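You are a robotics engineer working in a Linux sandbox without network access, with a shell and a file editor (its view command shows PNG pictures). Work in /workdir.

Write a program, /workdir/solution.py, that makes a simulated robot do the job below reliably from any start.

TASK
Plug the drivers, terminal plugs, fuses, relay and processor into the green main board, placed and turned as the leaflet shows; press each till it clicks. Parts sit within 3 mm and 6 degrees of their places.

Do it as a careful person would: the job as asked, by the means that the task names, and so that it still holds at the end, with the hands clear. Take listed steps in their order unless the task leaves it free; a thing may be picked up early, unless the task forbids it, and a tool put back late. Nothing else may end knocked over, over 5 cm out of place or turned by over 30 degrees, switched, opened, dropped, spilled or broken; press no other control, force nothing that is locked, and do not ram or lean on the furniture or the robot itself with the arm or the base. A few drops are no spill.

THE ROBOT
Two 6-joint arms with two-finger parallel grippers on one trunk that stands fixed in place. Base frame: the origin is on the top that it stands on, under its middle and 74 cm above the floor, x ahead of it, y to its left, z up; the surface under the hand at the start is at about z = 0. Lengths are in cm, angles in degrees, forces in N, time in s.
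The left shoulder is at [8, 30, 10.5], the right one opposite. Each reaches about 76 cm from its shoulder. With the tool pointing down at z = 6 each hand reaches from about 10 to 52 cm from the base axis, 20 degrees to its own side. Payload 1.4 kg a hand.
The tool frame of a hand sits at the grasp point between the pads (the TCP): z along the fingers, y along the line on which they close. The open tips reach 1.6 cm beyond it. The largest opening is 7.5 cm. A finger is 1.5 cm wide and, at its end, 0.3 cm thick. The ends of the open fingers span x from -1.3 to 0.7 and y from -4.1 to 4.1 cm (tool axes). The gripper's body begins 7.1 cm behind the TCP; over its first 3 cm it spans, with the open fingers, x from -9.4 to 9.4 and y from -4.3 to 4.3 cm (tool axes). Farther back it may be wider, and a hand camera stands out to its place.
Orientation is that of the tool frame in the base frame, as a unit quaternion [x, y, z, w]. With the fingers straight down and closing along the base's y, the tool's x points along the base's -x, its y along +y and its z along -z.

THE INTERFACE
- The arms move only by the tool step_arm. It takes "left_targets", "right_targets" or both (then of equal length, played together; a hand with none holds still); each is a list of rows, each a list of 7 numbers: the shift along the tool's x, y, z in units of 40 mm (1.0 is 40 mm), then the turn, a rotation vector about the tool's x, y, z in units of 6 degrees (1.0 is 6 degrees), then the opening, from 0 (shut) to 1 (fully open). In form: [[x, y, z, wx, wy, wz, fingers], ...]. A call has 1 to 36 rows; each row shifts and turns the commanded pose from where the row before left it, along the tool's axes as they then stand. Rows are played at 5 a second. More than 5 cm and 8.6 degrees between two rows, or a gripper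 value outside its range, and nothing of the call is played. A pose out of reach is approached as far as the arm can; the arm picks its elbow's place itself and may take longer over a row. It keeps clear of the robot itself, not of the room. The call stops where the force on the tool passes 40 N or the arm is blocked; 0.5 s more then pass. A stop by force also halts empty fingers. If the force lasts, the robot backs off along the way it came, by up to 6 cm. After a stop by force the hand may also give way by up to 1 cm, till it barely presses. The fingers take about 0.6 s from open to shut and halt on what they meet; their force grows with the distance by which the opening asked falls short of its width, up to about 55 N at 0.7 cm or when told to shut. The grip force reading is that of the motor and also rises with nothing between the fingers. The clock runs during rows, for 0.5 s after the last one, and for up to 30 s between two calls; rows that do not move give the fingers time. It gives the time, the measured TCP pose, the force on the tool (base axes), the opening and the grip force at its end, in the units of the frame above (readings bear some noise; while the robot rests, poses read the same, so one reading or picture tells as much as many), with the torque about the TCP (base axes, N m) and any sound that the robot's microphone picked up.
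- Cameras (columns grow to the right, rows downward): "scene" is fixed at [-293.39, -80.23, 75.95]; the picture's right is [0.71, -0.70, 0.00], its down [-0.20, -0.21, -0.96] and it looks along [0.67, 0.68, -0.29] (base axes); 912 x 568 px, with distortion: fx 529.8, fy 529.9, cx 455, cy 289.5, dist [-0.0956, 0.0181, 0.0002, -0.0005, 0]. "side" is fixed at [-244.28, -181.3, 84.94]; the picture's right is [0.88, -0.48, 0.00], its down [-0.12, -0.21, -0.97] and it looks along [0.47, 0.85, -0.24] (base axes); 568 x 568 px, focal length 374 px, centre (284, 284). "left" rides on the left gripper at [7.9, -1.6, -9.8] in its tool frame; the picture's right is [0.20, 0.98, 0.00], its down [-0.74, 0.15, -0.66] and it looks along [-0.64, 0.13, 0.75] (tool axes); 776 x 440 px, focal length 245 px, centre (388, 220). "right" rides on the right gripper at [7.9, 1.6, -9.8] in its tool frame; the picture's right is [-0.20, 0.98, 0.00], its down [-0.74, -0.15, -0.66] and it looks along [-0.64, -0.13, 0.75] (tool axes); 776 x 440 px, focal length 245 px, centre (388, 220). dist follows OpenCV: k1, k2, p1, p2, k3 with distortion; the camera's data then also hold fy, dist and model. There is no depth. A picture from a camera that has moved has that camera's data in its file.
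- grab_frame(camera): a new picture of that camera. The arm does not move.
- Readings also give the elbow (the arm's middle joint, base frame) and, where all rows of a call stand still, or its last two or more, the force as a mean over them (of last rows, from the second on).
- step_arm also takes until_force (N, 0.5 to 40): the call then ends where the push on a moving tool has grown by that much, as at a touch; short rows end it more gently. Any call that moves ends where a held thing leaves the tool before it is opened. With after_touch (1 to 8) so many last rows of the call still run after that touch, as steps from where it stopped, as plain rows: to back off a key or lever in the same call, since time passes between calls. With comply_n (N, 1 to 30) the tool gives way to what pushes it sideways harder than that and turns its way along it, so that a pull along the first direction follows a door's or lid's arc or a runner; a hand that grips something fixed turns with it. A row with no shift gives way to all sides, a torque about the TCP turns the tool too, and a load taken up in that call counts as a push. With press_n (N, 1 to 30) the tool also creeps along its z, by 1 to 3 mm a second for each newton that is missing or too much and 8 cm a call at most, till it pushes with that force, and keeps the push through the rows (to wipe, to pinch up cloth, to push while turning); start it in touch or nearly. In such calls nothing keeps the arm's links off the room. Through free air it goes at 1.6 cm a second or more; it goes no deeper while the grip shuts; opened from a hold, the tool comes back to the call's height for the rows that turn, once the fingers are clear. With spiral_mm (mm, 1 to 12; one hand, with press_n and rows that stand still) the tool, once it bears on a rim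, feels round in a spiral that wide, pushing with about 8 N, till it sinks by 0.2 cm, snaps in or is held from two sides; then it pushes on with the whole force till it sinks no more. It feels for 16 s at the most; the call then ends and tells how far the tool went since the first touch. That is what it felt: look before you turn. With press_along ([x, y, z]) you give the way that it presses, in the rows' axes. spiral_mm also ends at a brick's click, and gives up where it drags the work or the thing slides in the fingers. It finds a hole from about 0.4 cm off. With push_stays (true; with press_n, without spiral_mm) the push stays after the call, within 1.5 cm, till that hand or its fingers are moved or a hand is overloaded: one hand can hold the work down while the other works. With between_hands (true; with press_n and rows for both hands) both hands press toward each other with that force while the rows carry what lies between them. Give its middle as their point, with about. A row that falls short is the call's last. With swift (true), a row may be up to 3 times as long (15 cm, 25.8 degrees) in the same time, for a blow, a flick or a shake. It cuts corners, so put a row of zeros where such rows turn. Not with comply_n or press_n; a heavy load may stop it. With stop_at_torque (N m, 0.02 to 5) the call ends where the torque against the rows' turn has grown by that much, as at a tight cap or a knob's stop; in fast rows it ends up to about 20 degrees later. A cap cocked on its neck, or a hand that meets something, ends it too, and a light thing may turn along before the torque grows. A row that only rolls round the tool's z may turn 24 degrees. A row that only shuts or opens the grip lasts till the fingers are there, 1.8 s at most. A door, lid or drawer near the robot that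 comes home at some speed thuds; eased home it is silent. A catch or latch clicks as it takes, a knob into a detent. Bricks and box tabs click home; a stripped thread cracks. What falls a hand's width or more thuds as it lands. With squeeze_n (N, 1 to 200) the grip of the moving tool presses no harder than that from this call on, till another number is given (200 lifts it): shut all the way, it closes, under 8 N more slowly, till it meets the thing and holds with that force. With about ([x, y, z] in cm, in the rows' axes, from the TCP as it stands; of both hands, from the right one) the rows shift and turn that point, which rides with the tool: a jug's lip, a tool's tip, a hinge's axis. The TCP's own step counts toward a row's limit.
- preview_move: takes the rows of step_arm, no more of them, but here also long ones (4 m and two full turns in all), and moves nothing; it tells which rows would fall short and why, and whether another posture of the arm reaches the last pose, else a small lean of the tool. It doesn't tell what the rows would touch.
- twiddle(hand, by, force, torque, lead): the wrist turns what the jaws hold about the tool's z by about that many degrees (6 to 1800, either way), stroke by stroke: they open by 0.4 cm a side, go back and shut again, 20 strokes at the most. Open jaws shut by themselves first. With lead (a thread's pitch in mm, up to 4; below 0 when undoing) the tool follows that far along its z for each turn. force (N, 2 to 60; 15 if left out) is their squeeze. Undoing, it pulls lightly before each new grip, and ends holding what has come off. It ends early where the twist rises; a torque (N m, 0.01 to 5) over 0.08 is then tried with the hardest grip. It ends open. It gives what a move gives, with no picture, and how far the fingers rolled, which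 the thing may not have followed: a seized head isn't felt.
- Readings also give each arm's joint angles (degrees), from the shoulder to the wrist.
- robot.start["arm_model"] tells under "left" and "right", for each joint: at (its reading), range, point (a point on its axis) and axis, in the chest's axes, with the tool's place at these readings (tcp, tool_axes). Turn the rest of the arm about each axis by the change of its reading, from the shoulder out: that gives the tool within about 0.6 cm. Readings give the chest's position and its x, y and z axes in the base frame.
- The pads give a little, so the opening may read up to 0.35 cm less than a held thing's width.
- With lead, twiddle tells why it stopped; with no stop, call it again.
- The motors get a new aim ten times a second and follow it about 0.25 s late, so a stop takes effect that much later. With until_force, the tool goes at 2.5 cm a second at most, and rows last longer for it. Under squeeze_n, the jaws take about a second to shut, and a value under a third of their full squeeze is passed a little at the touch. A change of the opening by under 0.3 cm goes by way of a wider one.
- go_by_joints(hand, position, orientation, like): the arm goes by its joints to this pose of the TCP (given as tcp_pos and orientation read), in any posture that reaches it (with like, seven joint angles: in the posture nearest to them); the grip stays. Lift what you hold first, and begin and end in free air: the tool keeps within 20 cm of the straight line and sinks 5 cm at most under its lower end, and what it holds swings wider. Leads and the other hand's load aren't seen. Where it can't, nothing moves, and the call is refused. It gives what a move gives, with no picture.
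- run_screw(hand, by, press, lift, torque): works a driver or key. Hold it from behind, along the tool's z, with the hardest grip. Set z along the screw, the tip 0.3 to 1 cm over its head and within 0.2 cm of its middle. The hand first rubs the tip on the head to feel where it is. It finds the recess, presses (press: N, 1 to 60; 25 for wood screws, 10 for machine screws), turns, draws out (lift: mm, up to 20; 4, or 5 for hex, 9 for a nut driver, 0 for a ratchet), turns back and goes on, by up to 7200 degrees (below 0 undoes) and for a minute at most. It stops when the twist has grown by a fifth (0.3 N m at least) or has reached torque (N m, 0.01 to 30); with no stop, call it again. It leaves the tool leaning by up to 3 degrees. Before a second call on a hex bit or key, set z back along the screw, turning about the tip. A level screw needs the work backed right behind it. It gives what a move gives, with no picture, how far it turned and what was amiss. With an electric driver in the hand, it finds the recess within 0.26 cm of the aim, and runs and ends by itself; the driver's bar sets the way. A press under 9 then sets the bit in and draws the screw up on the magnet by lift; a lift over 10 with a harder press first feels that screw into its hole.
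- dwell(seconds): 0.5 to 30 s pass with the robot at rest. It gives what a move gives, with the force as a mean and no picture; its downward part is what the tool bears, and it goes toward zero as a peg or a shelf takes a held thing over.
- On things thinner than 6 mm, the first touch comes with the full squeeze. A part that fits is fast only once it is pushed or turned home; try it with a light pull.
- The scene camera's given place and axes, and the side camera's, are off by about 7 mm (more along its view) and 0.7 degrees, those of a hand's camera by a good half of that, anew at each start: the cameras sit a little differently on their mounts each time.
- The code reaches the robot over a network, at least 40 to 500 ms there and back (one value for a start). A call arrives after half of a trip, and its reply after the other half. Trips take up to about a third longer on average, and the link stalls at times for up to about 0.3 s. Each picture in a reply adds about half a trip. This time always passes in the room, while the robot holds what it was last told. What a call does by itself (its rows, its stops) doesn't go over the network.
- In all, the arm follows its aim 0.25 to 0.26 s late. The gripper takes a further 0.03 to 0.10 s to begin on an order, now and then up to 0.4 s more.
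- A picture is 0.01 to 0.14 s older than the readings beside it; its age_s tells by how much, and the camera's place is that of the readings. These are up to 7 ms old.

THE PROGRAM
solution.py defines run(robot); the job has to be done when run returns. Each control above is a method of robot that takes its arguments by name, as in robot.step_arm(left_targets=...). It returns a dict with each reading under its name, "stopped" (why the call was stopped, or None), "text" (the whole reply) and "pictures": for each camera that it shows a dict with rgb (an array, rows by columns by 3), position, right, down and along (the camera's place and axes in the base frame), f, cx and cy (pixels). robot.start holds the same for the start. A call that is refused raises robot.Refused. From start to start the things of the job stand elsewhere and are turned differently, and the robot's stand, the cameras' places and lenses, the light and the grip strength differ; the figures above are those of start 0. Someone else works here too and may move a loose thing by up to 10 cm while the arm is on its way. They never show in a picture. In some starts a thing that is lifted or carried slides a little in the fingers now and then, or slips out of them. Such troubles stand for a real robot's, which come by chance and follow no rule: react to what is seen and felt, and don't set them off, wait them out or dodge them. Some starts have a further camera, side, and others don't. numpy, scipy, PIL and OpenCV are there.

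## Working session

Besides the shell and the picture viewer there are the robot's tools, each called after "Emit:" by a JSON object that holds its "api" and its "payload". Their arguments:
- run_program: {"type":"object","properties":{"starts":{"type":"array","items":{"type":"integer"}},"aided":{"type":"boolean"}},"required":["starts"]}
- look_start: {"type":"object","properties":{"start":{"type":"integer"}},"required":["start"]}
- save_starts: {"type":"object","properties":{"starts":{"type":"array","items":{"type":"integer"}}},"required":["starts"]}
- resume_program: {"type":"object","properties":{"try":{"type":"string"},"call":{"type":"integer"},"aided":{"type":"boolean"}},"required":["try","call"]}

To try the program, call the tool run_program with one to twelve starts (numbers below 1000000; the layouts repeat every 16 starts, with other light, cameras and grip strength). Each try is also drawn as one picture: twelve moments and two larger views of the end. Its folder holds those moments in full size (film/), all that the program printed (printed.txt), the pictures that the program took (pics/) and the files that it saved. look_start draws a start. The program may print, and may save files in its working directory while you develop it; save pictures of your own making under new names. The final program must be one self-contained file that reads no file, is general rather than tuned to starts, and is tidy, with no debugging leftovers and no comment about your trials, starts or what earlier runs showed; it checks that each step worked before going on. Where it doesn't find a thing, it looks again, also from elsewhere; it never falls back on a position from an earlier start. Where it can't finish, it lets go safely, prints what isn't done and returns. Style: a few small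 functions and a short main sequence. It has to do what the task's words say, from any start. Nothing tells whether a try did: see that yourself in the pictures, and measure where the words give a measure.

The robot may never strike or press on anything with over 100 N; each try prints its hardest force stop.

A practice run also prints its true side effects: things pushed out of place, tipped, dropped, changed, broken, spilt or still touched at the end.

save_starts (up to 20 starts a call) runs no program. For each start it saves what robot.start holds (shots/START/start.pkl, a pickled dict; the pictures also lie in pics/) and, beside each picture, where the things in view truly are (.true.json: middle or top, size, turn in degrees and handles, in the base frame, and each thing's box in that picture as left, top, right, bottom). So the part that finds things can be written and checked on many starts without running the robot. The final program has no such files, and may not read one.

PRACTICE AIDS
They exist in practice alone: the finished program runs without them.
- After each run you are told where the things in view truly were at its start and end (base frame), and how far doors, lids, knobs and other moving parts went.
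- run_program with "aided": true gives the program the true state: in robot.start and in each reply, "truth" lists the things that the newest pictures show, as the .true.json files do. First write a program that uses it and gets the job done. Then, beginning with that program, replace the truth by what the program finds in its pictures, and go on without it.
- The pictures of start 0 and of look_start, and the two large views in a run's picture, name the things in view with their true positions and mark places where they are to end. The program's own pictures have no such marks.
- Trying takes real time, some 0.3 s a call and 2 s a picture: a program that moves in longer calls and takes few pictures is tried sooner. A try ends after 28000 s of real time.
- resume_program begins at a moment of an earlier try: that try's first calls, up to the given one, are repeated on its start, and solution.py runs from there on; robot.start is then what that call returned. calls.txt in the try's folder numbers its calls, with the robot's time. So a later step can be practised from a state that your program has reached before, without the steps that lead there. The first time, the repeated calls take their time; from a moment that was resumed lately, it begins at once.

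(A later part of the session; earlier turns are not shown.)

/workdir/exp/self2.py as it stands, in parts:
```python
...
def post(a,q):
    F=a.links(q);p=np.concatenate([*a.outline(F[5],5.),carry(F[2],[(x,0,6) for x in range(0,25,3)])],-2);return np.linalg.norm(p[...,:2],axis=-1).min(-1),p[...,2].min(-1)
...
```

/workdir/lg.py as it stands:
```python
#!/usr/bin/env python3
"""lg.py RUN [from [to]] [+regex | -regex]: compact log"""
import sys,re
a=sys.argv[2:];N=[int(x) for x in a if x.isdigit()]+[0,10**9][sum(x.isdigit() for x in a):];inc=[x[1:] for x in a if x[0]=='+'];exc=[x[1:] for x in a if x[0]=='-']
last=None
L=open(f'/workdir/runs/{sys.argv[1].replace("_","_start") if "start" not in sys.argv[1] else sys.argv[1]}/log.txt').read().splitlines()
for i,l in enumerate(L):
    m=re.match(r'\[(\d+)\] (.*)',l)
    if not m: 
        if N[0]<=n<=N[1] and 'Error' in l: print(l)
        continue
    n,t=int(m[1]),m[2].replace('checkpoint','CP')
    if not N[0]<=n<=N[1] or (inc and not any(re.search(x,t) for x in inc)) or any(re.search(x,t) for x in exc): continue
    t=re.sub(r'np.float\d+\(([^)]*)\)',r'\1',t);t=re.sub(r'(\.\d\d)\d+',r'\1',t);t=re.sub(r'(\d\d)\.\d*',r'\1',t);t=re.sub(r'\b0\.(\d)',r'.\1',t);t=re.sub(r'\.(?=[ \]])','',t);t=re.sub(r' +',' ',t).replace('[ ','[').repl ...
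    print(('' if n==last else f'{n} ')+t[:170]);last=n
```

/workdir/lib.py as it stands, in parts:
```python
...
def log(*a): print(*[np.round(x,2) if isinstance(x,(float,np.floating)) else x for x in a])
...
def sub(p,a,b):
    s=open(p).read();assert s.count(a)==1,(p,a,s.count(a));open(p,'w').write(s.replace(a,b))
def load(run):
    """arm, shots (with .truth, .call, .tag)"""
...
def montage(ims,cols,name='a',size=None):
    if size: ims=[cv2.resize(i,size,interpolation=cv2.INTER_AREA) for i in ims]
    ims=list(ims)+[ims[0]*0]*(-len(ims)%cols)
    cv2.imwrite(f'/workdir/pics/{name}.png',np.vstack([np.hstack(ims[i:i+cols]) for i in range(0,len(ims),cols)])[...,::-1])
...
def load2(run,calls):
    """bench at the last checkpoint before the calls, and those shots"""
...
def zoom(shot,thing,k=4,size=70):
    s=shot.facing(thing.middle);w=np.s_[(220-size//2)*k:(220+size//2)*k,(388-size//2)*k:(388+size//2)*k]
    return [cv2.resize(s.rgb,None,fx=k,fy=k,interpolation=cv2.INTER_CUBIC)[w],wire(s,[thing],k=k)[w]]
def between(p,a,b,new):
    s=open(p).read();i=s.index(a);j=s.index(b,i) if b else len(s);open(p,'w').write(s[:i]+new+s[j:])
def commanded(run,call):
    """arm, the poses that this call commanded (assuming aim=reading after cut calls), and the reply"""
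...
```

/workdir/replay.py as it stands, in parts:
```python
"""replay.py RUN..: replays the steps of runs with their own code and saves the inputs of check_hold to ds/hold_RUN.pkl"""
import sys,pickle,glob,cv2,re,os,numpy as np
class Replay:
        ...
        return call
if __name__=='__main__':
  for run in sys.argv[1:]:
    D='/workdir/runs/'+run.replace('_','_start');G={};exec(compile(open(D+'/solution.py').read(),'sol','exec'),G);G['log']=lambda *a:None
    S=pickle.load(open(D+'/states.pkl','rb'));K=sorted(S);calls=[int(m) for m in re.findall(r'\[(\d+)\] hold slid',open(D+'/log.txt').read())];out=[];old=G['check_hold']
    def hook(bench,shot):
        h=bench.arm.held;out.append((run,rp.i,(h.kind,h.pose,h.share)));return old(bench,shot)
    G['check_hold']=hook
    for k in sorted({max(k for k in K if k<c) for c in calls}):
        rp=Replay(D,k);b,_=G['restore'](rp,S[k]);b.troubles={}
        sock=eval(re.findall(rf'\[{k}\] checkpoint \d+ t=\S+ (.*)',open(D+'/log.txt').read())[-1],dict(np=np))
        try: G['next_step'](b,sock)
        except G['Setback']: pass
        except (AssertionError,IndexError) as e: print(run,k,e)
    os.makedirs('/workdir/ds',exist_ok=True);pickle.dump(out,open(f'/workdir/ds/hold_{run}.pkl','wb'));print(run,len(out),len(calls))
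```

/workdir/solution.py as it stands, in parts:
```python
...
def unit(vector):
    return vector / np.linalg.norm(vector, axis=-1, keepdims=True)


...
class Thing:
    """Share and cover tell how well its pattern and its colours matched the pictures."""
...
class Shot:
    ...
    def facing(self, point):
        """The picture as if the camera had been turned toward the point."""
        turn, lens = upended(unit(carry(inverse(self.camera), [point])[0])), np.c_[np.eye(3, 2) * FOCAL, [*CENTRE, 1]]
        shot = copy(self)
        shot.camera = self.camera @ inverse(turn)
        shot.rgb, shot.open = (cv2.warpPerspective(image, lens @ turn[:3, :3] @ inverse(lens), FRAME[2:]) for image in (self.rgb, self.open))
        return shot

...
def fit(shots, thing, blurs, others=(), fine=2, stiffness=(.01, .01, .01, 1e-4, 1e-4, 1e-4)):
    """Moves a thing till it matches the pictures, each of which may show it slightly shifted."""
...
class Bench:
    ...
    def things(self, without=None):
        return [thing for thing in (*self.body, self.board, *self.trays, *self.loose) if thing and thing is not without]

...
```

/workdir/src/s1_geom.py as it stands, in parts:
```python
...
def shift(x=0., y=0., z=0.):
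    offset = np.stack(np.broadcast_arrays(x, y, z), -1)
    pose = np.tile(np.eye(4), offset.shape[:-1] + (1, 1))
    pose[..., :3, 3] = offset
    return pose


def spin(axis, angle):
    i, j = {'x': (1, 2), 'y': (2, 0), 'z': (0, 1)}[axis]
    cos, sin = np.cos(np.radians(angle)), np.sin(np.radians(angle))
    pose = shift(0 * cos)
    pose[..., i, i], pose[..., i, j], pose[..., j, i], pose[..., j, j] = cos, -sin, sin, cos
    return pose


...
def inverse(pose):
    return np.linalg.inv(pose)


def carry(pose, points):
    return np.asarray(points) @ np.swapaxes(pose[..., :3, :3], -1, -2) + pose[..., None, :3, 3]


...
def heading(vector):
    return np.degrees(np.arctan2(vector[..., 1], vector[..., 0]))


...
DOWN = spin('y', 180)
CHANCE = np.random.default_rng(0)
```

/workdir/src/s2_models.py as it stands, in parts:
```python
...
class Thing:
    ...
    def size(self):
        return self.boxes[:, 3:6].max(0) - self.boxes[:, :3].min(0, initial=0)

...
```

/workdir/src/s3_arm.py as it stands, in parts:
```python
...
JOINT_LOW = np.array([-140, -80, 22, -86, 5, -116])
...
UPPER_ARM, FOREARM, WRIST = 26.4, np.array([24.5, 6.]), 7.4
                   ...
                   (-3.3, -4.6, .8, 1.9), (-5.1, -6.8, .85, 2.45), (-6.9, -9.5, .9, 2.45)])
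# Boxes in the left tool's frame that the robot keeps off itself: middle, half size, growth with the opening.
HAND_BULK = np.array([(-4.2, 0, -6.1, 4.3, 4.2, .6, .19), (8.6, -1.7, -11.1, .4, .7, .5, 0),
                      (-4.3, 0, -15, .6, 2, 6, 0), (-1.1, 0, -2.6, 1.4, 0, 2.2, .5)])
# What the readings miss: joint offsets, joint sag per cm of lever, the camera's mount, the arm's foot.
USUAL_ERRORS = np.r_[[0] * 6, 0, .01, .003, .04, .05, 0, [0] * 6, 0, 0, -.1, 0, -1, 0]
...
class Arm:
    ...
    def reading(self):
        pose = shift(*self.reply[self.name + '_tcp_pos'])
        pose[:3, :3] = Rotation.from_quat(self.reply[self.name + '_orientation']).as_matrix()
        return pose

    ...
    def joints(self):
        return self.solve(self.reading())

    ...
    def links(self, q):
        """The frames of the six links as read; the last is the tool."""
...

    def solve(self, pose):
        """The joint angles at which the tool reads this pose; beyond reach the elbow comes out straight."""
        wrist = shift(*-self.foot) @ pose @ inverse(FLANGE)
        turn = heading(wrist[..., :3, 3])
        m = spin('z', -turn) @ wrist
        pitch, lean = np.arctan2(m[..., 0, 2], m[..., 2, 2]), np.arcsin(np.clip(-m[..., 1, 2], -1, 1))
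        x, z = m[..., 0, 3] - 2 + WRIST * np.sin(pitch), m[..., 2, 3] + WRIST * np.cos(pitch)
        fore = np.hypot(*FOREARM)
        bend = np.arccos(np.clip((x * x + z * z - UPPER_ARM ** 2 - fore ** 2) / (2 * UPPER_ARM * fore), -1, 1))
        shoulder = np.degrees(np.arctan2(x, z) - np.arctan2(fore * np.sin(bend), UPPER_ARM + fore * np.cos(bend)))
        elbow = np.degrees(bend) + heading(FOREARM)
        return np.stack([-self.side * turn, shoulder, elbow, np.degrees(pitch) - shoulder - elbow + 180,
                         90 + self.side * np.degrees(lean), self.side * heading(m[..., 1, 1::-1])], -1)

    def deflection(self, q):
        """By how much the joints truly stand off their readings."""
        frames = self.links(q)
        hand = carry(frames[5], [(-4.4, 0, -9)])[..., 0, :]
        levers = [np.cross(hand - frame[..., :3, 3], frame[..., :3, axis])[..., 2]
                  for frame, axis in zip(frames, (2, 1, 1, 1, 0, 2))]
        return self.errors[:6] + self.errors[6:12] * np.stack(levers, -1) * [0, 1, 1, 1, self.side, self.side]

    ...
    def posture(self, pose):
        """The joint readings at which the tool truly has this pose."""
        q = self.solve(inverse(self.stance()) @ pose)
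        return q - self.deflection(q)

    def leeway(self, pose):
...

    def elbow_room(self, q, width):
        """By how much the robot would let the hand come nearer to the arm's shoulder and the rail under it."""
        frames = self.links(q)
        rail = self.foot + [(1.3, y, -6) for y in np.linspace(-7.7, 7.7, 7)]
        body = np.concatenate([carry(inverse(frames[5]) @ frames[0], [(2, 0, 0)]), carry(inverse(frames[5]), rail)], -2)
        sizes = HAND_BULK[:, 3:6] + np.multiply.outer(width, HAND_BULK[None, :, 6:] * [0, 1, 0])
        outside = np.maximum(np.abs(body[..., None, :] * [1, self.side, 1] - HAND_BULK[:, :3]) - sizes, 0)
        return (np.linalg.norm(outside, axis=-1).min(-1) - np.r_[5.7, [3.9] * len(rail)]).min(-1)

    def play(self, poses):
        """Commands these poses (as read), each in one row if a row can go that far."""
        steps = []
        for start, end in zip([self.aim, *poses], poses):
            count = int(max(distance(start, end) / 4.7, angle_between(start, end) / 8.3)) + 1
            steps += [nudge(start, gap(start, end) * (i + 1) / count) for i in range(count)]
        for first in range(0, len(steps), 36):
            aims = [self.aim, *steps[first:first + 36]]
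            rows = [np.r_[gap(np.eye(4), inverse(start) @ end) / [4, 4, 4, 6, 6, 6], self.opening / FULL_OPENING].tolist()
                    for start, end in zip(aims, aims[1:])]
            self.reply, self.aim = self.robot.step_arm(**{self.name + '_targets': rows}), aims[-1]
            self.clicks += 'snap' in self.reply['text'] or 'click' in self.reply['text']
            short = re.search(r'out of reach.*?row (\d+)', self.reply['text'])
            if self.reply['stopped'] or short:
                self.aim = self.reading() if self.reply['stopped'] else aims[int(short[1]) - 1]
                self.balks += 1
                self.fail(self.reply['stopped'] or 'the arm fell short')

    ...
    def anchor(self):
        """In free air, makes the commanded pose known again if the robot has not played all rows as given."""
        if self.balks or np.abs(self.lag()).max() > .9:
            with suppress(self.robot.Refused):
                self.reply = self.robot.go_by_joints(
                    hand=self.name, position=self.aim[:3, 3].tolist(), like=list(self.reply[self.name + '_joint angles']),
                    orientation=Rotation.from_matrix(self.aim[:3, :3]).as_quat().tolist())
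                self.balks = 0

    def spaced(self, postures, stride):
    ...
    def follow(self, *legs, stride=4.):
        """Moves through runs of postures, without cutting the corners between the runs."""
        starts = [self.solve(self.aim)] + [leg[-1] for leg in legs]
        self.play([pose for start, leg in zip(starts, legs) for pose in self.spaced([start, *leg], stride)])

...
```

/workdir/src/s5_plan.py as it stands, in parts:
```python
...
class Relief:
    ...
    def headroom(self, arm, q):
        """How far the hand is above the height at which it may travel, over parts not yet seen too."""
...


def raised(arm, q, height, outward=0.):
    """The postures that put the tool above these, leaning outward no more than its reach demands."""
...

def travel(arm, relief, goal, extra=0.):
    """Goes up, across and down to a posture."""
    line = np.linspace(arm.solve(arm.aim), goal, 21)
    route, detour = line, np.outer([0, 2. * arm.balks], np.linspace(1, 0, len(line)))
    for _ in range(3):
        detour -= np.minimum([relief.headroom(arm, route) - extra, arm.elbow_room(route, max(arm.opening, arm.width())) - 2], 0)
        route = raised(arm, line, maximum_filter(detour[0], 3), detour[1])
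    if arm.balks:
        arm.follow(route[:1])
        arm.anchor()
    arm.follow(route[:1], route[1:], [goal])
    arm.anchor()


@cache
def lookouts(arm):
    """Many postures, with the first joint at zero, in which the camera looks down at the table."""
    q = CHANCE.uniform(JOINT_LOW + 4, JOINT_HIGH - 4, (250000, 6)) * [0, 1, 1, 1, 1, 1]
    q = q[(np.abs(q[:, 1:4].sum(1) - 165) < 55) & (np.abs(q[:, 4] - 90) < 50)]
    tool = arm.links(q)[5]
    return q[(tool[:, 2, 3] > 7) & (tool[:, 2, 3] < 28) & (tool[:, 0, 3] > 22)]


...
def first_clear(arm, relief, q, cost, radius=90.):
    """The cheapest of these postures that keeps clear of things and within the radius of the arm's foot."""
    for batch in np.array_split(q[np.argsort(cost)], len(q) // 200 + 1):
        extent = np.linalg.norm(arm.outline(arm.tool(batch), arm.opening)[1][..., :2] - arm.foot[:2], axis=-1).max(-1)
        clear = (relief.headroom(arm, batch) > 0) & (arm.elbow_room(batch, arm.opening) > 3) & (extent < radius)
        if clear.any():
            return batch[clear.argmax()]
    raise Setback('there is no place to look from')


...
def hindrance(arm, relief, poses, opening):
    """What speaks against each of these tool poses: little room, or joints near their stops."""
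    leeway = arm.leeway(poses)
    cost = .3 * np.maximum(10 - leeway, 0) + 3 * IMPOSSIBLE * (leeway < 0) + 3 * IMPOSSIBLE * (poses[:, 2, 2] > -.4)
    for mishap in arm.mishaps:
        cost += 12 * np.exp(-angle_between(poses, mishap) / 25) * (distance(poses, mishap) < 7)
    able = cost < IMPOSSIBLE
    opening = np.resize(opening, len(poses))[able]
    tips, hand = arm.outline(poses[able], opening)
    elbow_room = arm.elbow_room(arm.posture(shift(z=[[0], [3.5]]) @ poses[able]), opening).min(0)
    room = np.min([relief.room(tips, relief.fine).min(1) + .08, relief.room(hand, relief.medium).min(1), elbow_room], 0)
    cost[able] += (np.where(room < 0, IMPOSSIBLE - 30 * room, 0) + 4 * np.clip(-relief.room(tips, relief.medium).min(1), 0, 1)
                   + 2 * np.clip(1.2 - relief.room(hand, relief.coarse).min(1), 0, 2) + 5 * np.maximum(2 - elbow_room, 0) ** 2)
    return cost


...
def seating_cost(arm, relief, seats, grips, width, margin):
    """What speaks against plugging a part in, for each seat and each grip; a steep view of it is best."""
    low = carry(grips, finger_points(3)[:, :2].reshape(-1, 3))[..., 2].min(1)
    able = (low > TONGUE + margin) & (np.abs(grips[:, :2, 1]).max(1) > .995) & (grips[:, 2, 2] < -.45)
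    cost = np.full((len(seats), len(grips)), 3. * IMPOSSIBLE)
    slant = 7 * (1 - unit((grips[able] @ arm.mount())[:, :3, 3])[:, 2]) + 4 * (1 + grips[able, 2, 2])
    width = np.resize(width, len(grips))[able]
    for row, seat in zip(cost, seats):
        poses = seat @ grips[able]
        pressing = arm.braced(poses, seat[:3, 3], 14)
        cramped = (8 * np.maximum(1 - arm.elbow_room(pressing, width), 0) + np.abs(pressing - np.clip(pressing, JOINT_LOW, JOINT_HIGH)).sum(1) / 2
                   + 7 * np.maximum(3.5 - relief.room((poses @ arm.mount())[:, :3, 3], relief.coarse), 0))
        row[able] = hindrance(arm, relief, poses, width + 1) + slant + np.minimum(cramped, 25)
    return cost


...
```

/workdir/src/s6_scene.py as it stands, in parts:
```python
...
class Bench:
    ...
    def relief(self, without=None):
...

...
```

```bash
cd /workdir && ./lg.py 027_0 302 475 +^drag "+stock red.*True" +SETB +SAYS "+at grip"| cut -c1-135 | awk 'NR<14 || NR>36'; ./lg.py 027_0 465 470 +^grip;  ./lg.py 027_0 557 595 +^grip "+at grip" +last | cut -c1-150; echo; ./lg.py 027_10 275 395 +^drag "+stock .*True" +SETB +SAYS "+at grip" | sed 's/stock \([a-z]*\) [a-z]* .* True//' | cut -c1-120
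```

```text
307 stock red driver .3 [77 39 1.4] True red driver at [76 39 1.08] r 72 up [-.01 0 1] yaw 151 sh .81 cv .69 | d [.21 .1 -.12] tilt 0/0
drag 18 on top 1 [-9 71 31 31 98 89] [0 -1 0]
318 stock red driver .29 [78 39 1.4] True red driver at [77 38 1.31] r 72 up [-.47 -.05 .88] yaw -33 sh .71 cv .60 | d [.32 .12 .21] ti
drag 18 on top 1 [-6 72 30 32 80 -99] [-.97 .26 0]
327 stock red driver .3 [76 40 1.4] True red driver at [76 39 1.17] r 71 up [-.61 .01 .79] yaw 151 sh .58 cv .64 | d [.04 .06 .07] tilt
drag 22 on top 1 [-14 71 34 21 74 37] [.26 -.97 0]
336 stock red driver .28 [76 39 1.4] True red driver at [76 39 .95] r 71 up [-.62 .02 .79] yaw 150 sh .65 cv .67 | d [.23 .02 -.15] til
drag 23 on top 1 [-4 70 33 25 92 -48] [0 -1 0]
345 stock red driver .29 [76 39 1.4] True red driver at [76 39 1.1] r 71 up [-.67 -.02 .75] yaw 151 sh .48 cv .58 | d [.1 .02 -0] tilt 
drag 30 on top 1 [-2 70 34 32 123 105] [0 -1 0]
354 stock red driver .31 [76 39 1.4] True red driver at [76 39 1.09] r 71 up [.58 .02 .81] yaw -29 sh .82 cv .65 | d [.12 -.04 -.01] ti
drag 33 on top 1 [-1 71 34 22 124 54] [0 1 0]
365 stock red driver .3 [76 39 1.4] True red driver at [76 39 1.16] r 71 up [-.6 -.01 .8] yaw 150 sh .70 cv .65 | d [.18 .16 .06] tilt 
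466 grip 161 47 [3 -50 -7.7 4.21 -.53 -.07 .85] tilt 56 [-3 70 34 26 116 63]
grip 165 51 [3 -50 -7.64 9.08 -.86 .3 .63] tilt 56 [-3 71 33 27 116 58]
557 grip 31 6.25 [1 -55 11 -1.56 -.36 .04 1.05] tilt 55 [4 70 32 31 120 33]
grip 28 4.42 [0 -90 0 0 -.3 0 1.1] tilt 47 [-13 70 28 39 73 -15]
562 grip 28 4.24 [0 -90 0 0 -.3 0 1.1] tilt 47 [-13 69 29 38 74 -14]
565 last look [.39 .26 -.04 0 -1.46 .56] blue driver at [72 41 1.09] r 67 up [-.66 0 .75] yaw -7 sh .70 cv .59 | d [.46 .3 -.01] tilt 41/37 dyaw 2
569 at grip [.69 -.44 .54 -.66 -1.73 -.54]
grip 33 8.65 [1 -52 14 2.3 -.24 -.02 .98] tilt 53 [3 71 30 33 115 29]
grip 39 15 [0 -90 0 0 -.3 0 1.1] tilt 47 [-13 69 29 38 74 -14]
574 grip 26 10 [3 -57 5.08 -1.46 -.68 .08 1.02] tilt 57 [6 75 23 37 126 34]
577 last look [.44 .44 -.18 .04 -.55 1.31] blue driver at [74 32 1.05] r 69 up [-.01 -.01 1] yaw 137 sh .59 cv .35 | d [.45 .33 -.15] tilt 1/0 dyaw -0
581 at grip [-.43 -.11 -.56 -.16 1.12 -.35]
grip 39 15 [0 -90 0 0 -.3 0 1.1] tilt 47 [-13 69 29 38 74 -14]
grip 35 11 [2 -49 -17 .79 -.04 -.02 1.21] tilt 51 [-6 69 32 33 67 -33]
586 grip 35 10 [2 -51 -14 3.81 -.15 .12 1.11] tilt 52 [-7 70 31 33 64 -35]
589 last look [.17 -.04 .06 -.09 -.15 .99] blue driver at [74 32 1.29] r 69 up [0 0 1] yaw 138 sh .94 cv .55 | d [.24 .27 .09] tilt 0/0 dyaw 1
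591 at grip [-.01 -.05 -.08 .11 -.08 -.05]

279  red driver at [73 27 1.27] r 68 up [.03 -.03 1] yaw 120 sh .60 cv .63 | d [.11 -.58 .07] tilt 3/0 dyaw 2
 yellow fuse at [77 29 .59] r 71 up [0 1 .02] yaw 16 sh .88 cv 1.01 | d [0 -.51 .19] tilt 89/90 dyaw -1
282 SETBACK the part is no longer where it was
290  red driver at [74 27 1.32] r 68 up [.08 -.02 1] yaw 119 sh .72 cv .70 | d [.34 -.22 .12] tilt 5/0 dyaw 1
 yellow fuse at [77 30 .57] r 72 up [-.02 -1 .05] yaw -164 sh .89 cv 1.17 | d [.31 -.21 .17] tilt 87/90 dyaw -0
 orange fuse at [65 30 1.68] r 60 up [.02 -1 .01] yaw -91 sh .90 cv 1.41 | d [.32 -.24 .28] tilt 90/90 dyaw 0
294  red driver at [73 27 1.33] r 68 up [.01 0 1] yaw 119 sh .63 cv .66 | d [.14 -.2 .13] tilt 1/0 dyaw 0
 yellow fuse at [77 30 .65] r 71 up [.01 -1 .01] yaw -164 sh .89 cv 1.02 | d [-.04 -.11 .25] tilt 89/90 dyaw -0
296 SETBACK the part is no longer where it was
303  red driver at [74 27 1.29] r 68 up [-.02 0 1] yaw 118 sh .77 cv .69 | d [.53 -.27 .09] tilt 1/0 dyaw -0
 yellow fuse at [77 30 .73] r 72 up [0 -1 .01] yaw -164 sh .88 cv .99 | d [.37 -.32 .33] tilt 89/90 dyaw -0
 orange fuse at [65 30 1.65] r 60 up [.02 1 .01] yaw 90 sh .94 cv 1.26 | d [.46 -.3 .25] tilt 89/90 dyaw 0
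307  red driver at [74 27 1.19] r 68 up [.01 -.01 1] yaw 118 sh .65 cv .64 | d [.27 -.44 -.01] tilt 1/0 dyaw -0
 yellow fuse at [77 30 .53] r 72 up [-.01 -1 .05] yaw -164 sh .78 cv 1.27 | d [.25 -.37 .13] tilt 87/90 dyaw -0
314 at grip [-.23 -.02 -.57 .27 .61 .12]
317 SETBACK the fingers hold nothing
324  red driver at [75 32 1.29] r 70 up [-.62 .05 .78] yaw -128 sh .74 cv .63 | d [.31 -.44 .19] tilt 39/37 dyaw 1
 yellow fuse at [79 32 .78] r 74 up [-.02 -1 .03] yaw 163 sh .88 cv .89 | d [.09 -.41 .38] tilt 88/90 dyaw -0
 orange fuse at [65 30 1.85] r 59 up [.01 1 .03] yaw 90 sh .88 cv 1.53 | d [.18 -.3 .45] tilt 88/90 dyaw 1
329  red driver at [75 32 1.23] r 70 up [-.63 -.01 .78] yaw -130 sh .64 cv .64 | d [.29 -.13 .13] tilt 39/37 dyaw -0
 yellow fuse at [79 32 .73] r 74 up [0 1 -0] yaw -17 sh .89 cv 1.11 | d [.08 -.07 .33] tilt 90/90 dyaw -0
332 SETBACK the part is no longer where it was
339  red driver at [75 32 1.12] r 70 up [-.6 .02 .8] yaw -129 sh .79 cv .70 | d [.35 -.28 .02] tilt 37/37 dyaw 1
 yellow fuse at [80 32 .64] r 74 up [0 1 -.02] yaw -17 sh .89 cv 1.17 | d [.18 -.28 .24] tilt 91/90 dyaw -0
 orange fuse at [65 30 1.53] r 60 up [.01 1 .02] yaw 90 sh .91 cv 1.47 | d [.31 -.28 .13] tilt 89/90 dyaw 0
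344  red driver at [75 32 1.46] r 70 up [-.6 -.06 .8] yaw -130 sh .62 cv .64 | d [.6 -.38 .36] tilt 37/37 dyaw -0
 yellow fuse at [80 32 .93] r 74 up [0 1 -.01] yaw -17 sh .87 cv 1.03 | d [.44 -.41 .53] tilt 91/90 dyaw -0
drag 19 on top 0 [-5 73 32 31 98 86] [-.71 -.71 0]
353  red driver at [73 30 1.24] r 68 up [-.99 .02 -.1] yaw 39 sh .76 cv .62 | d [.35 -.2 .04] tilt 96/96 dyaw -13
 yellow fuse at [80 32 .72] r 74 up [.01 1 -.01] yaw -17 sh .90 cv 1.09 | d [.12 -.17 .32] tilt 90/90 dyaw -1
360 at grip [-.23 -.1 -.89 .65 .76 -.75]
SETBACK something is in the way of the fingers
365  red driver at [74 30 1.44] r 68 up [-1 .03 -.09] yaw 32 sh .75 cv .62 | d [.5 -.09 .24] tilt 95/96 dyaw -20
 yellow fuse at [80 32 .93] r 74 up [-.01 1 0] yaw -17 sh .89 cv 1.10 | d [.19 -.13 .53] tilt 90/90 dyaw -1
drag 20 on top 1 [4 64 42 39 92 -109] [-.5 -.87 0]
373  red driver at [73 30 1.17] r 68 up [1 -.02 -.09] yaw -144 sh .80 cv .64 | d [.11 -.27 -.03] tilt 95/96 dyaw -16
drag 23 on top 1 [-5 69 32 48 87 105] [-.5 -.87 0]
382  red driver at [72 29 1.51] r 67 up [-.05 .01 -1] yaw -129 sh .63 cv .66 | d [.38 -.2 .31] tilt 177/180 dyaw -0
389 at grip [-.11 .01 .47 .2 -.95 .05]
```

```bash
cd /workdir && export OMP_NUM_THREADS=1 && ./lg.py 027_10 275 360 +^grip +last | cut -c1-160 | awk 'length>0' | grep -v "^grip" ; python3 - <<'E'
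from lib import *
for run,cs in (('027_10',range(308,316)),('027_10',range(357,361)),('027_0',range(566,570))):
  for c in cs:
    a,P,r=commanded(run,c)
    if 'left_ft_force' in r: print(c,len(P)-1,a.solve(P[-1]).round(1),(a.joints()-a.solve(P[-1])).round(1),(a.reading()-P[-1])[:3,3],r['left_ft_force'])
E
```

```text
275 grip 10 2.76 [3 -54 0 0 -.3 0 1.1] tilt 54 [8 70 31 36 119 23]
279 grip 13 4.31 [3 -57 0 0 -.3 0 1.1] tilt 57 [9 68 37 29 121 22]
282 last look [.02 -.39 .03 .24 -.01 2.06] red driver at [73 27 1.26] r 68 up [0 0 1] yaw 122 sh -.36 cv .15 | d [.12 -.98 .06] tilt 0/0 dyaw 4
290 grip 24 15 [3 -57 0 0 -.3 0 1.1] tilt 57 [9 68 37 29 120 21]
294 grip 22 14 [3 -54 0 0 -.3 0 1.1] tilt 54 [8 72 27 38 119 22]
296 last look [.84 .27 .1 0 .13 1.09] red driver at [74 28 1.32] r 69 up [0 0 1] yaw 120 sh -.84 cv -.28 | d [.98 .06 .12] tilt 0/0 dyaw 1
303 grip 29 21 [3 -52 5.21 .96 -.29 -.08 1.27] tilt 53 [6 69 33 33 112 19]
307 grip 27 20 [3 -52 5.59 1.2 -.22 -.05 1.14] tilt 52 [6 68 34 33 111 19]
310 last look [.77 .21 -.06 0 -.15 .29] red driver at [74 27 1.17] r 69 up [0 0 1] yaw 118 sh .41 cv .34 | d [1.04 -.23 -.03] tilt 0/0 dyaw 0
324 grip 19 15 [1 -33 2.17 -.5 -.15 -.36 .83] tilt 50 [3 69 36 30 94 -55]
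329 grip 19 15 [1 -36 4.86 -1.33 -.07 -.31 .76] tilt 49 [1 68 37 30 90 -55]
332 last look [-.2 .22 -.04 -.06 -.04 2.48] red driver at [75 32 1.07] r 70 up [-.67 0 .74] yaw -127 sh -.28 cv -.02 | d [.12 .07 -.03] tilt 42/37 dyaw 3
339 grip 26 23 [1 -29 -.27 .21 -.39 .03 .75] tilt 50 [4 70 35 31 100 -55]
344 grip 118 24 [1 -34 2.14 .36 -.13 -.33 .74] tilt 50 [3 70 33 30 96 -54]
349 grip 27 23 [1 -30 2.02 -1.57 -.11 -.31 .79] tilt 48 [6 71 30 36 102 -50]
353 grip 54 16 [5 -140 -6.12 1.12 -.7 .01 1.13] tilt 51 [-6 69 32 37 64 -35]
356 last look [.62 .11 .11 -.16 .11 .77] red driver at [74 30 1.27] r 69 up [-1 0 -.06] yaw 52 sh .79 cv .36 | d [.98 -.1 .07] tilt 93/96 dyaw 0
360 grip 154 26 [5 -138 -8.06 9.71 -.22 -.09 1.12] tilt 49 [-4 69 33 37 68 -42]
308 20 [  6.4  65.2  33.   35.  111.   18.9] [-0.1 -1.8  0.7 -1.2 -0.  -0.1] [0.31 0.05 1.73] [9.0, -1.4, 0.9]
309 0 [  6.4  65.2  33.   35.  111.   18.9] [-0.1 -0.6  0.5 -0.7  0.1 -0.1] [0.14 0.11 0.51] [-2.4, 0.2, -0.4]
311 4 [  6.2  68.5  33.8  30.7 110.8  18.7] [-0.1 -1.9  2.3 -1.7  0.   0. ] [0.12 0.06 0.95] [-10.1, 1.4, 0.4]
312 7 [  6.2  74.4  22.   39.1 110.8  18.7] [-0.1  2.7 -3.1  3.   0.1 -0. ] [-0.61  0.16 -1.58] [-5.0, 0.8, 0.0]
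313 8 [  6.2  77.8  22.   43.  110.6  18.8] [ 0.2  0.3 -4.5  0.2  1.  -0.3] [ 1.25 -0.07  2.59] [-5.2, -0.8, 3.8]
314 7 [  6.   77.3  22.   42.8 109.9  19. ] [ 0.3 -3.7  2.1 -4.7  1.2 -0.3] [ 1.7  -0.15  3.79] [-9.8, 0.5, 3.4]
315 1 [  6.   77.3  22.   42.8 109.9  19. ] [-0.1 -2.1 -1.2 -0.9  2.  -0.4] [1.06 0.57 3.36] [5.4, -0.9, 6.3]
357 4 [ -5.6  68.7  32.6  34.6  64.4 -34.6] [ 0.2 -2.1  2.9 -1.6  0.1 -0.2] [-0.07 -0.15  0.75] [-8.6, -1.5, -0.6]
358 7 [ -5.6  76.4  22.   44.9  64.3 -34.6] [-0.1 -0.8  0.3 -0.4  0.   0. ] [0.24 0.09 0.78] [5.5, 0.1, 1.3]
359 7 [ -5.5  77.4  22.   46.2  64.5 -34.8] [ 0.1 -2.2 -1.5 -3.1  0.1 -0.2] [2.06 0.19 3.99] [5.0, -0.4, 7.5]
360 7 [ -5.6  76.9  22.   46.   64.3 -34.5] [ 0.2 -0.8 -3.3 -1.8  0.1 -1.2] [1.87 0.1  3.33] [2.9, 0.0, 4.3]
566 4 [-13.2  67.4  33.2  33.9  74.  -14.1] [-0.  -0.7  0.5  0.6 -0.1 -0.2] [-0.25 -0.03  0.28] [3.1, 0.2, 0.3]
567 7 [-13.2  73.9  22.   42.9  73.9 -14. ] [-0.3 -3.4  4.2 -4.3 -0.4  0.1] [0.73 0.38 1.97] [3.0, 1.0, 1.2]
568 7 [-13.   75.8  22.   44.9  74.2 -14.1] [-0.  -2.2 -0.8 -3.3 -1.1  0.6] [1.82 0.06 3.69] [2.5, 0.5, 4.5]
569 7 [-13.2  77.1  22.   47.   74.8 -14.4] [ 0.2 -0.4 -8.2 -2.7 -1.8  0.9] [ 3.5  -0.04  6.31] [-1.0, 0.8, 5.1]
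```

```bash
cd /workdir && export OMP_NUM_THREADS=1 && cp -r src src_v2 && grep -n "elbow_room\|balks" src/*.py | cut -c1-170; python3 - <<'E'
from lib import *
p='src/s3_arm.py'
between(p,"# Boxes in the left tool's","# What the readings miss","""# Boxes in the left tool's frame that the robot keeps off itself: middle and half size.
HAND_BULK = np.array([(-4.2, 0, -6.2, 4.2, 5.5, .5), (8.7, -1.7, -11.2, .2, .6, .4),
                      (-5.1, 0, -15.3, 1.5, 1.8, 6.3), (-.5, 0, -2.1, .5, 3.8, 2.7)])
# Balls that stand for the robot's body beside the left arm: middle and radius.
UPPER_ARM_BALLS = np.array([(0, 0, 0, 5.7), *((-.3, 0, z, 4.9) for z in (6, 9, 12))])
FOOT_BALLS = np.array([(7.1, y, 4.5, 4) for y in np.linspace(22.3, 37.7, 7)])
POST_BALLS = np.array([(0, 0, 3.8, 6.2), (-22, -12, 20, 24), *((0, 0, z, 3.3) for z in range(10, 45, 4))])
""")
between(p,"    def elbow_room","    def play","""    def elbow_room(self, q):
        \"\"\"By how much the robot would let the hand come nearer to the arm's own root, and to the post.\"\"\"
        def room(frame, balls):
            middles = carry(inverse(frames[5]) @ frame, balls[:, :3] * mirror) * mirror
            outside = np.maximum(np.abs(middles[..., None, :] - HAND_BULK[:, :3]) - HAND_BULK[:, 3:], 0)
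            return (np.sqrt((outside ** 2 @ np.ones(3)).min(-1)) - balls[:, 3]).min(-1)

        frames, mirror = self.links(q), np.array([1, self.side, 1])
        return np.array([np.minimum(room(frames[1], UPPER_ARM_BALLS), room(np.eye(4), FOOT_BALLS)), room(np.eye(4), POST_BALLS)])

""")
sub(p,'''    def solve(self, pose):
        """The joint angles at which the tool reads this pose; beyond reach the elbow comes out straight."""''','''    def solve(self, pose, least_elbow=0):
        """The joint angles at which the tool reads this pose, or comes nearest to it if it is too far."""''')
sub(p,"        shoulder = np.degrees(np.arctan2(x, z)","        bend = np.maximum(bend, np.radians(least_elbow - heading(FOREARM)))\n        shoulder = np.degrees(np.arctan2(x, z)")
sub(p,"        return q - self.deflection(q)\n","        return self.solve(self.links(q - self.deflection(q))[5], JOINT_LOW[2])\n")
p='src/s5_plan.py'
between(p,"def travel","@cache\ndef lookouts",'''def travel(arm, relief, goal, extra=0.):
    """Goes up, across and down to a posture, round the robot's body; after a balk, by a slightly different way."""
    line = np.linspace(arm.solve(arm.aim), goal, 21)
    detour = np.outer(CHANCE.normal([0, 1, 1], [0, 1, 1]) * min(arm.balks, 3), np.linspace(1, 0, len(line)))
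    for _ in range(5):
        route = raised(arm, line - np.outer(detour[2], [2, 0, 0, 0, 0, 0]), maximum_filter(detour[0], 3), detour[1])
        detour -= np.minimum([relief.headroom(arm, route) - extra, *arm.elbow_room(route) - 2], 0)
    if arm.balks:
        arm.follow(route[:1])
        arm.anchor()
    arm.follow(route[:1], route[1:], [goal])
    arm.balks = 0
    arm.anchor()


''')
sub(p,"(arm.elbow_room(batch, arm.opening) > 3)","(arm.elbow_room(batch).min(0) > 3)")
sub(p,"arm.elbow_room(arm.posture(shift(z=[[0], [3.5]]) @ poses[able]), opening).min(0)","arm.elbow_room(arm.posture(shift(z=[[0], [3.5]]) @ poses[able])).min((0, 1))")
sub(p,"arm.elbow_room(pressing, width)","arm.elbow_room(pressing).min(0)")
sub('src/s3_arm.py',"                self.balks = 0\n","")
E
cat > t23.py <<'E'
from lib import *
# routes at the places where the arm balked
def route_of(b,goal):
    a=b.arm;out=[];a.play=lambda P:(out.extend(P),setattr(a,'aim',P[-1]));a.anchor=lambda:0;a.balks=0
    travel(a,b.relief(),goal);return np.array(out)
for run,cp,c in (('027_11',313,314),('027_12',305,310),('027_14',688,693),('027_6',930,936),('027_6',958,959)):
    b,_=load2(run,[cp]);a=b.arm;a2,P,r=commanded(run,c);a.aim=P[0];goal=a.solve(P[-1])
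    t=time.time();R=route_of(b,goal);print(run,c,round(time.time()-t,2),'old',a.elbow_room(a.solve(P)).min(1),'ends',a.elbow_room(a.solve(P[[0,-1]])).min(0),'new',a.elbow_room(a.solve(R)).min(1),len(P),len(R),'zmax',R[:,2,3].max().round())
E
python3 t23.py
```

```text
src/dev.py:59:    a.held=Thing(*d['held'][:4]) if d.get('held') else None;b.lost_at=d.get('lost');vars(a).setdefault('clicks',0);vars(a).setdefault('mishaps',[]);vars(a).
src/s3_arm.py:35:        self.aim, self.balks, self.opening = self.reading(), 1, FULL_OPENING
src/s3_arm.py:126:    def elbow_room(self, q, width):
src/s3_arm.py:150:                self.balks += 1
src/s3_arm.py:163:        if self.balks or np.abs(self.lag()).max() > .9:
src/s3_arm.py:168:                self.balks = 0
src/s5_plan.py:40:    route, detour = line, np.outer([0, 2. * arm.balks], np.linspace(1, 0, len(line)))
src/s5_plan.py:42:        detour -= np.minimum([relief.headroom(arm, route) - extra, arm.elbow_room(route, max(arm.opening, arm.width())) - 2], 0)
src/s5_plan.py:44:    if arm.balks:
src/s5_plan.py:70:        clear = (relief.headroom(arm, batch) > 0) & (arm.elbow_room(batch, arm.opening) > 3) & (extent < radius)
src/s5_plan.py:120:    elbow_room = arm.elbow_room(arm.posture(shift(z=[[0], [3.5]]) @ poses[able]), opening).min(0)
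src/s5_plan.py:121:    room = np.min([relief.room(tips, relief.fine).min(1) + .08, relief.room(hand, relief.medium).min(1), elbow_room], 0)
src/s5_plan.py:123:                   + 2 * np.clip(1.2 - relief.room(hand, relief.coarse).min(1), 0, 2) + 5 * np.maximum(2 - elbow_room, 0) ** 2)
src/s5_plan.py:154:        cramped = (8 * np.maximum(1 - arm.elbow_room(pressing, width), 0) + np.abs(pressing - np.clip(pressing, JOINT_LOW, JOINT_HIGH)).sum(1) / 2
src/s7_job.py:314:    if arm.held and arm.balks:
027_11 314 0.06 old [ 6.13 -1.72] ends [-0.54  8.14] new [ 7.19 -0.91] 31 29 zmax 17.0
027_12 310 0.06 old [-0.8  24.12] ends [ 3.47 -0.8 ] new [-0.8  24.12] 11 11 zmax 10.0
027_14 693 0.06 old [16.1  -9.48] ends [22.68 -9.48] new [16.08 -9.48] 25 29 zmax 21.0
027_6 936 0.06 old [  5.71 -20.67] ends [  5.71 -20.67] new [  5.71 -20.67] 27 36 zmax 40.0
027_6 959 0.06 old [ 20.03 -11.48] ends [ 16.78 -11.48] new [ 20.29 -11.48] 29 31 zmax 43.0
```

```bash
cd /workdir && export OMP_NUM_THREADS=1 && cat > t23.py <<'E'
from lib import *
def route_of(b,goal):
    a=b.arm;out=[];a.play=lambda P:(out.extend(P),setattr(a,'aim',P[-1]));a.anchor=lambda:0;a.balks=0
    travel(a,rel,goal);return np.array(out)
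b,_=load2('027_11',[302]);a=b.arm;rel=b.relief();n=6000;t=spin('z',CHANCE.uniform(0,360,n))
P=shift(CHANCE.uniform(-4,30,n),CHANCE.uniform(-55,18,n),3.5)@t@spin('y',50*CHANCE.uniform(size=n))@inverse(t)@spin('z',CHANCE.uniform(0,360,n))@DOWN
t=time.time();h=hindrance(a,rel,P,3.);print(time.time()-t);P=P[h<15];Q=raised(a,a.posture(P),3.5);Q=Q[a.elbow_room(Q).min(0)<7];print(len(Q));res=[]
for k in range(500):
    i,j=CHANCE.integers(len(Q),size=2);a.aim=a.links(Q[i])[5];R=route_of(b,Q[j]);q=a.solve(R);e=a.elbow_room(q).min(1)
    res.append((*e,len(R),R[:,2,3].max()))
    if e.min()<0 or R[:,2,3].max()>30: print(Q[i].round(),Q[j].round(),e,R[:,2,3].max().round())
print(np.percentile(res,[0,2,10,50,90,100],axis=0))
E
python3 t23.py | tail -22
```

```text
0.15976953506469727
463
[75. 21. 98. 36. 81. 90.] [ 68.  13. 110.  29.  80.  91.] [22.22  1.88] 48.0
[-115.   -2.  119.   73.   83.  -60.] [ 79.  24.  87.  60.  63. -69.] [6.73 1.41] 32.0
[ 70.  -3. 119.  62.  93.   9.] [ 85.  18. 101.  26.  75. -78.] [6.88 0.65] 48.0
[131. -19. 132.  69.  92. -41.] [ 79.  24.  87.  60.  63. -69.] [ 3.47 -0.3 ] 32.0
[ 85.  18. 101.  26.  75. -78.] [-79.  -3. 124.  78. 110.  53.] [2.86 0.63] 48.0
[75. 21. 98. 36. 81. 90.] [62. 29. 88. 81. 70. -4.] [10.46  1.87] 48.0
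[-130.    7.  125.   82.   79.   56.] [ 79.  24.  87.  60.  63. -69.] [2.46 1.41] 32.0
[75. 21. 98. 36. 81. 90.] [-112.  -20.  133.   62.   92.   51.] [4.79 1.88] 48.0
[ 78.  27.  83.  71.  92. -79.] [-111.  -24.  139.   54.   68.   19.] [4.44 4.84] 34.0
[-88.   3. 117.  85.  97. 110.] [ 85.  18. 101.  26.  75. -78.] [4.62 0.64] 49.0
[-61.  -1. 117.  62.  94. -17.] [ 85.  18. 101.  26.  75. -78.] [6.87 0.64] 48.0
[  82.   28.   80.   74.   90. -110.] [ 44. -30. 142.  46.  97. 106.] [6.78 4.36] 34.0
[[ 0.4  -0.3   3.    7.5 ]
 [ 0.79  1.04  5.    7.75]
 [ 1.6   2.44  9.    8.17]
 [ 2.63  7.5  19.    9.34]
 [ 5.33 30.04 36.   16.64]
 [22.22 37.34 65.   48.63]]
```

```bash
cd /workdir && export OMP_NUM_THREADS=1 && python3 - <<'E'
s=open('replay.py').read()
s=s[:s.index("if __name__")]+'''if __name__=='__main__':
  for run in sys.argv[1:]:
    D='/workdir/runs/'+run.replace('_','_start');G={};exec(compile(open(D+'/solution.py').read(),'sol','exec'),G);G['log']=lambda *a:None;L=open(D+'/log.txt').read()
    S=pickle.load(open(D+'/states.pkl','rb'));K=sorted(S);calls=[int(m[0]) for m in re.findall(r'\\[(\\d+)\\] last look.* r (\\d+) .* sh (\\S+)',L) if int(m[1])>61 or float(m[2])<.5];out=[]
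    def hook(bench,shot,h):
        out.append((run,rp.i,(h.kind,h.pose,h.share),[(t.kind,t.pose,0,0,0,t.boxes) for t in bench.things(h)]));raise G['Setback']()
    G['last_look']=hook
    for k in sorted({max(k for k in K if k<c) for c in calls}):
        rp=Replay(D,k);b,_=G['restore'](rp,S[k]);b.troubles={}
        sock=eval(re.findall(rf'\\[{k}\\] checkpoint \\d+ t=\\S+ (.*)',L)[-1],dict(np=np))
        try: G['next_step'](b,sock)
        except G['Setback']: pass
        except (AssertionError,IndexError) as e: print(run,k,e)
    pickle.dump(out,open(f'/workdir/ds/last_{run}.pkl','wb'));print(run,len(out),len(calls))
'''
open('replay.py','w').write(s)
E
(timeout 570 python3 replay.py 027_0 027_1 027_11 027_12 > r1.txt 2>&1 &  timeout 570 python3 replay.py 027_6 027_7 027_10 027_14 > r2.txt 2>&1; wait); cat r1.txt r2.txt | tr '\n' ';'
cat > t24.py <<'E'
from lib import *
def cases():
    for f in sorted(glob.glob('ds/last_*.pkl')):
        C=pickle.load(open(f,'rb'))
        if not C: continue
        b,S=load2(C[0][0],[c[1] for c in C])
        for (run,c,h,o),s in zip(C,S): yield run,c,Thing(*h),[Thing(*t) for t in o],s,b
if __name__=='__main__':
  ims=[]
  for run,c,p,o,s,b in cases():
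    v=[s.facing(p.middle)];f=lambda pose,st:fit(v,Thing(p.kind,pose),(4,3,2,1.5,1,1,.7),o,stiffness=st)
    old=f(p.pose,(1,1,30,.5,.5,.02));ray=unit(p.middle-s.camera[:3,3])
    new=max((f(shift(*d)@p.pose,(8,8,20,.5,.5,.02)) for d in np.array([(0,0),(.5,0),(-.5,0),(0,.5),(0,-.5)])@v[0].camera[:3,:2].T),key=merit)
    print(run[4:],c,p.kind.split()[-1][:4],f'{p.share:.2f} el {ray[2]:.1f}',old.middle-p.middle,f'{old.share:.2f} {old.cover:.2f}',new.middle-p.middle,f'{new.share:.2f} {new.cover:.2f}')
    if old.share<.5: z=zoom(s,new,2,84)[1][::-1,::-1].copy();cv2.putText(z,f'{run[4:]}:{c} {new.share:.2f}',(2,12),0,.45,(0,255,255),1);ims.append(z)
  montage(ims,8)
E
python3 t24.py
```

```text
027_0 7 7;027_1 3 3;027_11 0 0;027_12 5 5;027_6 3 3;027_7 4 4;027_10 9 9;027_14 2 2;0 149 plug 0.92 el -1.0 [0.08 0.05 0.  ] -0.77 -0.60 [-0.   -0.52 -0.04] 0.09 -0.58
0 468 driv 0.59 el -0.4 [ 0.18 -0.28 -0.06] 0.67 0.46 [ 0.24 -0.19 -0.09] 0.69 0.46
0 565 driv 0.62 el -0.4 [0.23 0.26 0.  ] 0.89 0.58 [0.17 0.26 0.03] 0.89 0.58
0 577 driv 0.63 el -0.3 [ 0.41  0.42 -0.18] 0.55 0.35 [ 0.28  0.27 -0.14] 0.52 0.34
0 589 driv 0.78 el -0.3 [ 0.17 -0.04  0.06] 0.94 0.55 [ 0.12 -0.02  0.07] 0.94 0.55
0 627 driv 0.62 el -0.4 [ 0.26 -0.29 -0.04] 0.88 0.61 [ 0.22 -0.29 -0.02] 0.88 0.61
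0 954 fuse 0.74 el -0.3 [-0.14  0.23  0.02] 0.29 0.54 [ 0.08  0.16 -0.26] 0.69 0.50
1 228 driv 0.68 el -0.6 [ 0.11 -0.04 -0.03] 0.46 0.61 [ 0.11 -0.03 -0.19] 0.60 0.63
1 277 driv 0.58 el -0.5 [ 0.31  0.29 -0.09] 0.76 0.46 [ 0.25  0.22 -0.05] 0.76 0.45
1 406 driv 0.54 el -1.0 [ 0.11 -0.15 -0.03] 0.29 -0.00 [0.14 0.11 0.11] 0.73 0.05
10 282 driv 0.60 el -0.3 [ 0.17 -0.29  0.05] -0.32 0.19 [ 0.41 -0.44  0.05] 0.10 0.24
10 296 driv 0.63 el -0.3 [0.79 0.22 0.1 ] -0.86 -0.28 [0.43 0.04 0.89] 0.83 -0.18
10 310 driv 0.65 el -0.3 [ 0.72  0.18 -0.07] 0.33 0.34 [ 0.44  0.02 -0.01] 0.31 0.32
10 332 driv 0.64 el -0.4 [-0.18  0.2  -0.04] -0.28 -0.02 [-0.23  0.24 -0.47] -0.23 -0.02
10 356 driv 0.76 el -0.3 [0.49 0.2  0.17] 0.76 0.36 [0.28 0.3  0.22] 0.77 0.34
10 385 driv 0.63 el -0.3 [0.67 0.03 0.16] 0.36 0.43 [0.33 0.17 0.32] 0.65 0.44
10 643 fuse 0.45 el -0.3 [0.67 0.2  0.05] -0.03 -0.82 [ 0.09 -0.21 -0.22] 0.04 -0.38
10 872 fuse 0.60 el -0.7 [-0.39  0.09 -0.04] 0.27 0.58 [-0.34 -0.26 -0.4 ] 0.64 0.96
10 912 fuse 0.61 el -0.4 [-0.08 -0.06 -0.01] -2.06 -0.84 [ 0.08 -0.34 -0.48] 0.54 -0.83
12 163 plug 0.92 el -0.3 [-0.31 -0.33 -0.26] 0.66 -0.53 [ 0.76  0.43 -0.11] 0.95 0.41
12 209 plug 0.91 el -0.4 [ 0.31  0.27 -0.19] 0.89 0.58 [ 0.33  0.24 -0.21] 0.91 0.59
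12 658 rela 0.84 el -0.5 [ 0.59 -0.16 -0.03] 0.92 0.59 [ 0.7  -0.19 -0.08] 0.91 0.60
12 704 proc 0.81 el -0.9 [ 0.02 -0.    0.19] 0.35 0.30 [ 0.   -0.02  0.25] 0.35 0.29
12 858 driv 0.76 el -0.9 [-0.09  0.08  0.02] 0.27 0.61 [ 0.17 -0.11  0.03] 0.70 0.51
14 88 plug 0.93 el -0.4 [ 0.12  0.07 -0.07] 0.96 0.51 [ 0.09  0.08 -0.06] 0.95 0.51
14 197 plug 0.95 el -0.3 [ 0.16  0.01 -0.01] 0.95 0.48 [ 0.12  0.02 -0.  ] 0.95 0.47
6 371 driv 0.78 el -1.0 [ 0.02 -0.02  0.05] 0.44 0.63 [-0.17  0.13  0.05] 0.47 0.60
6 398 driv 0.64 el -0.7 [-0.    0.03  0.02] 0.10 0.58 [-0.01  0.03  0.03] 0.09 0.58
6 436 driv 0.56 el -0.7 [0.07 0.04 0.  ] 0.31 0.60 [0.06 0.03 0.01] 0.31 0.60
7 262 driv 0.32 el -0.3 [ 0.28 -0.24 -0.07] 0.24 0.38 [ 0.05 -0.3  -0.34] 0.34 0.36
7 414 fuse 0.84 el -0.5 [ 0.2  -0.05  0.01] -0.07 -0.67 [ 0.03 -0.49  0.04] 0.15 -0.66
7 474 fuse 0.72 el -0.3 [0.66 0.16 0.  ] 0.90 0.61 [ 0.44 -0.1   0.1 ] 0.86 0.58
7 505 fuse 0.89 el -0.4 [ 0.7  -0.    0.05] 0.85 0.70 [ 0.5  -0.15  0.15] 0.87 0.67
```

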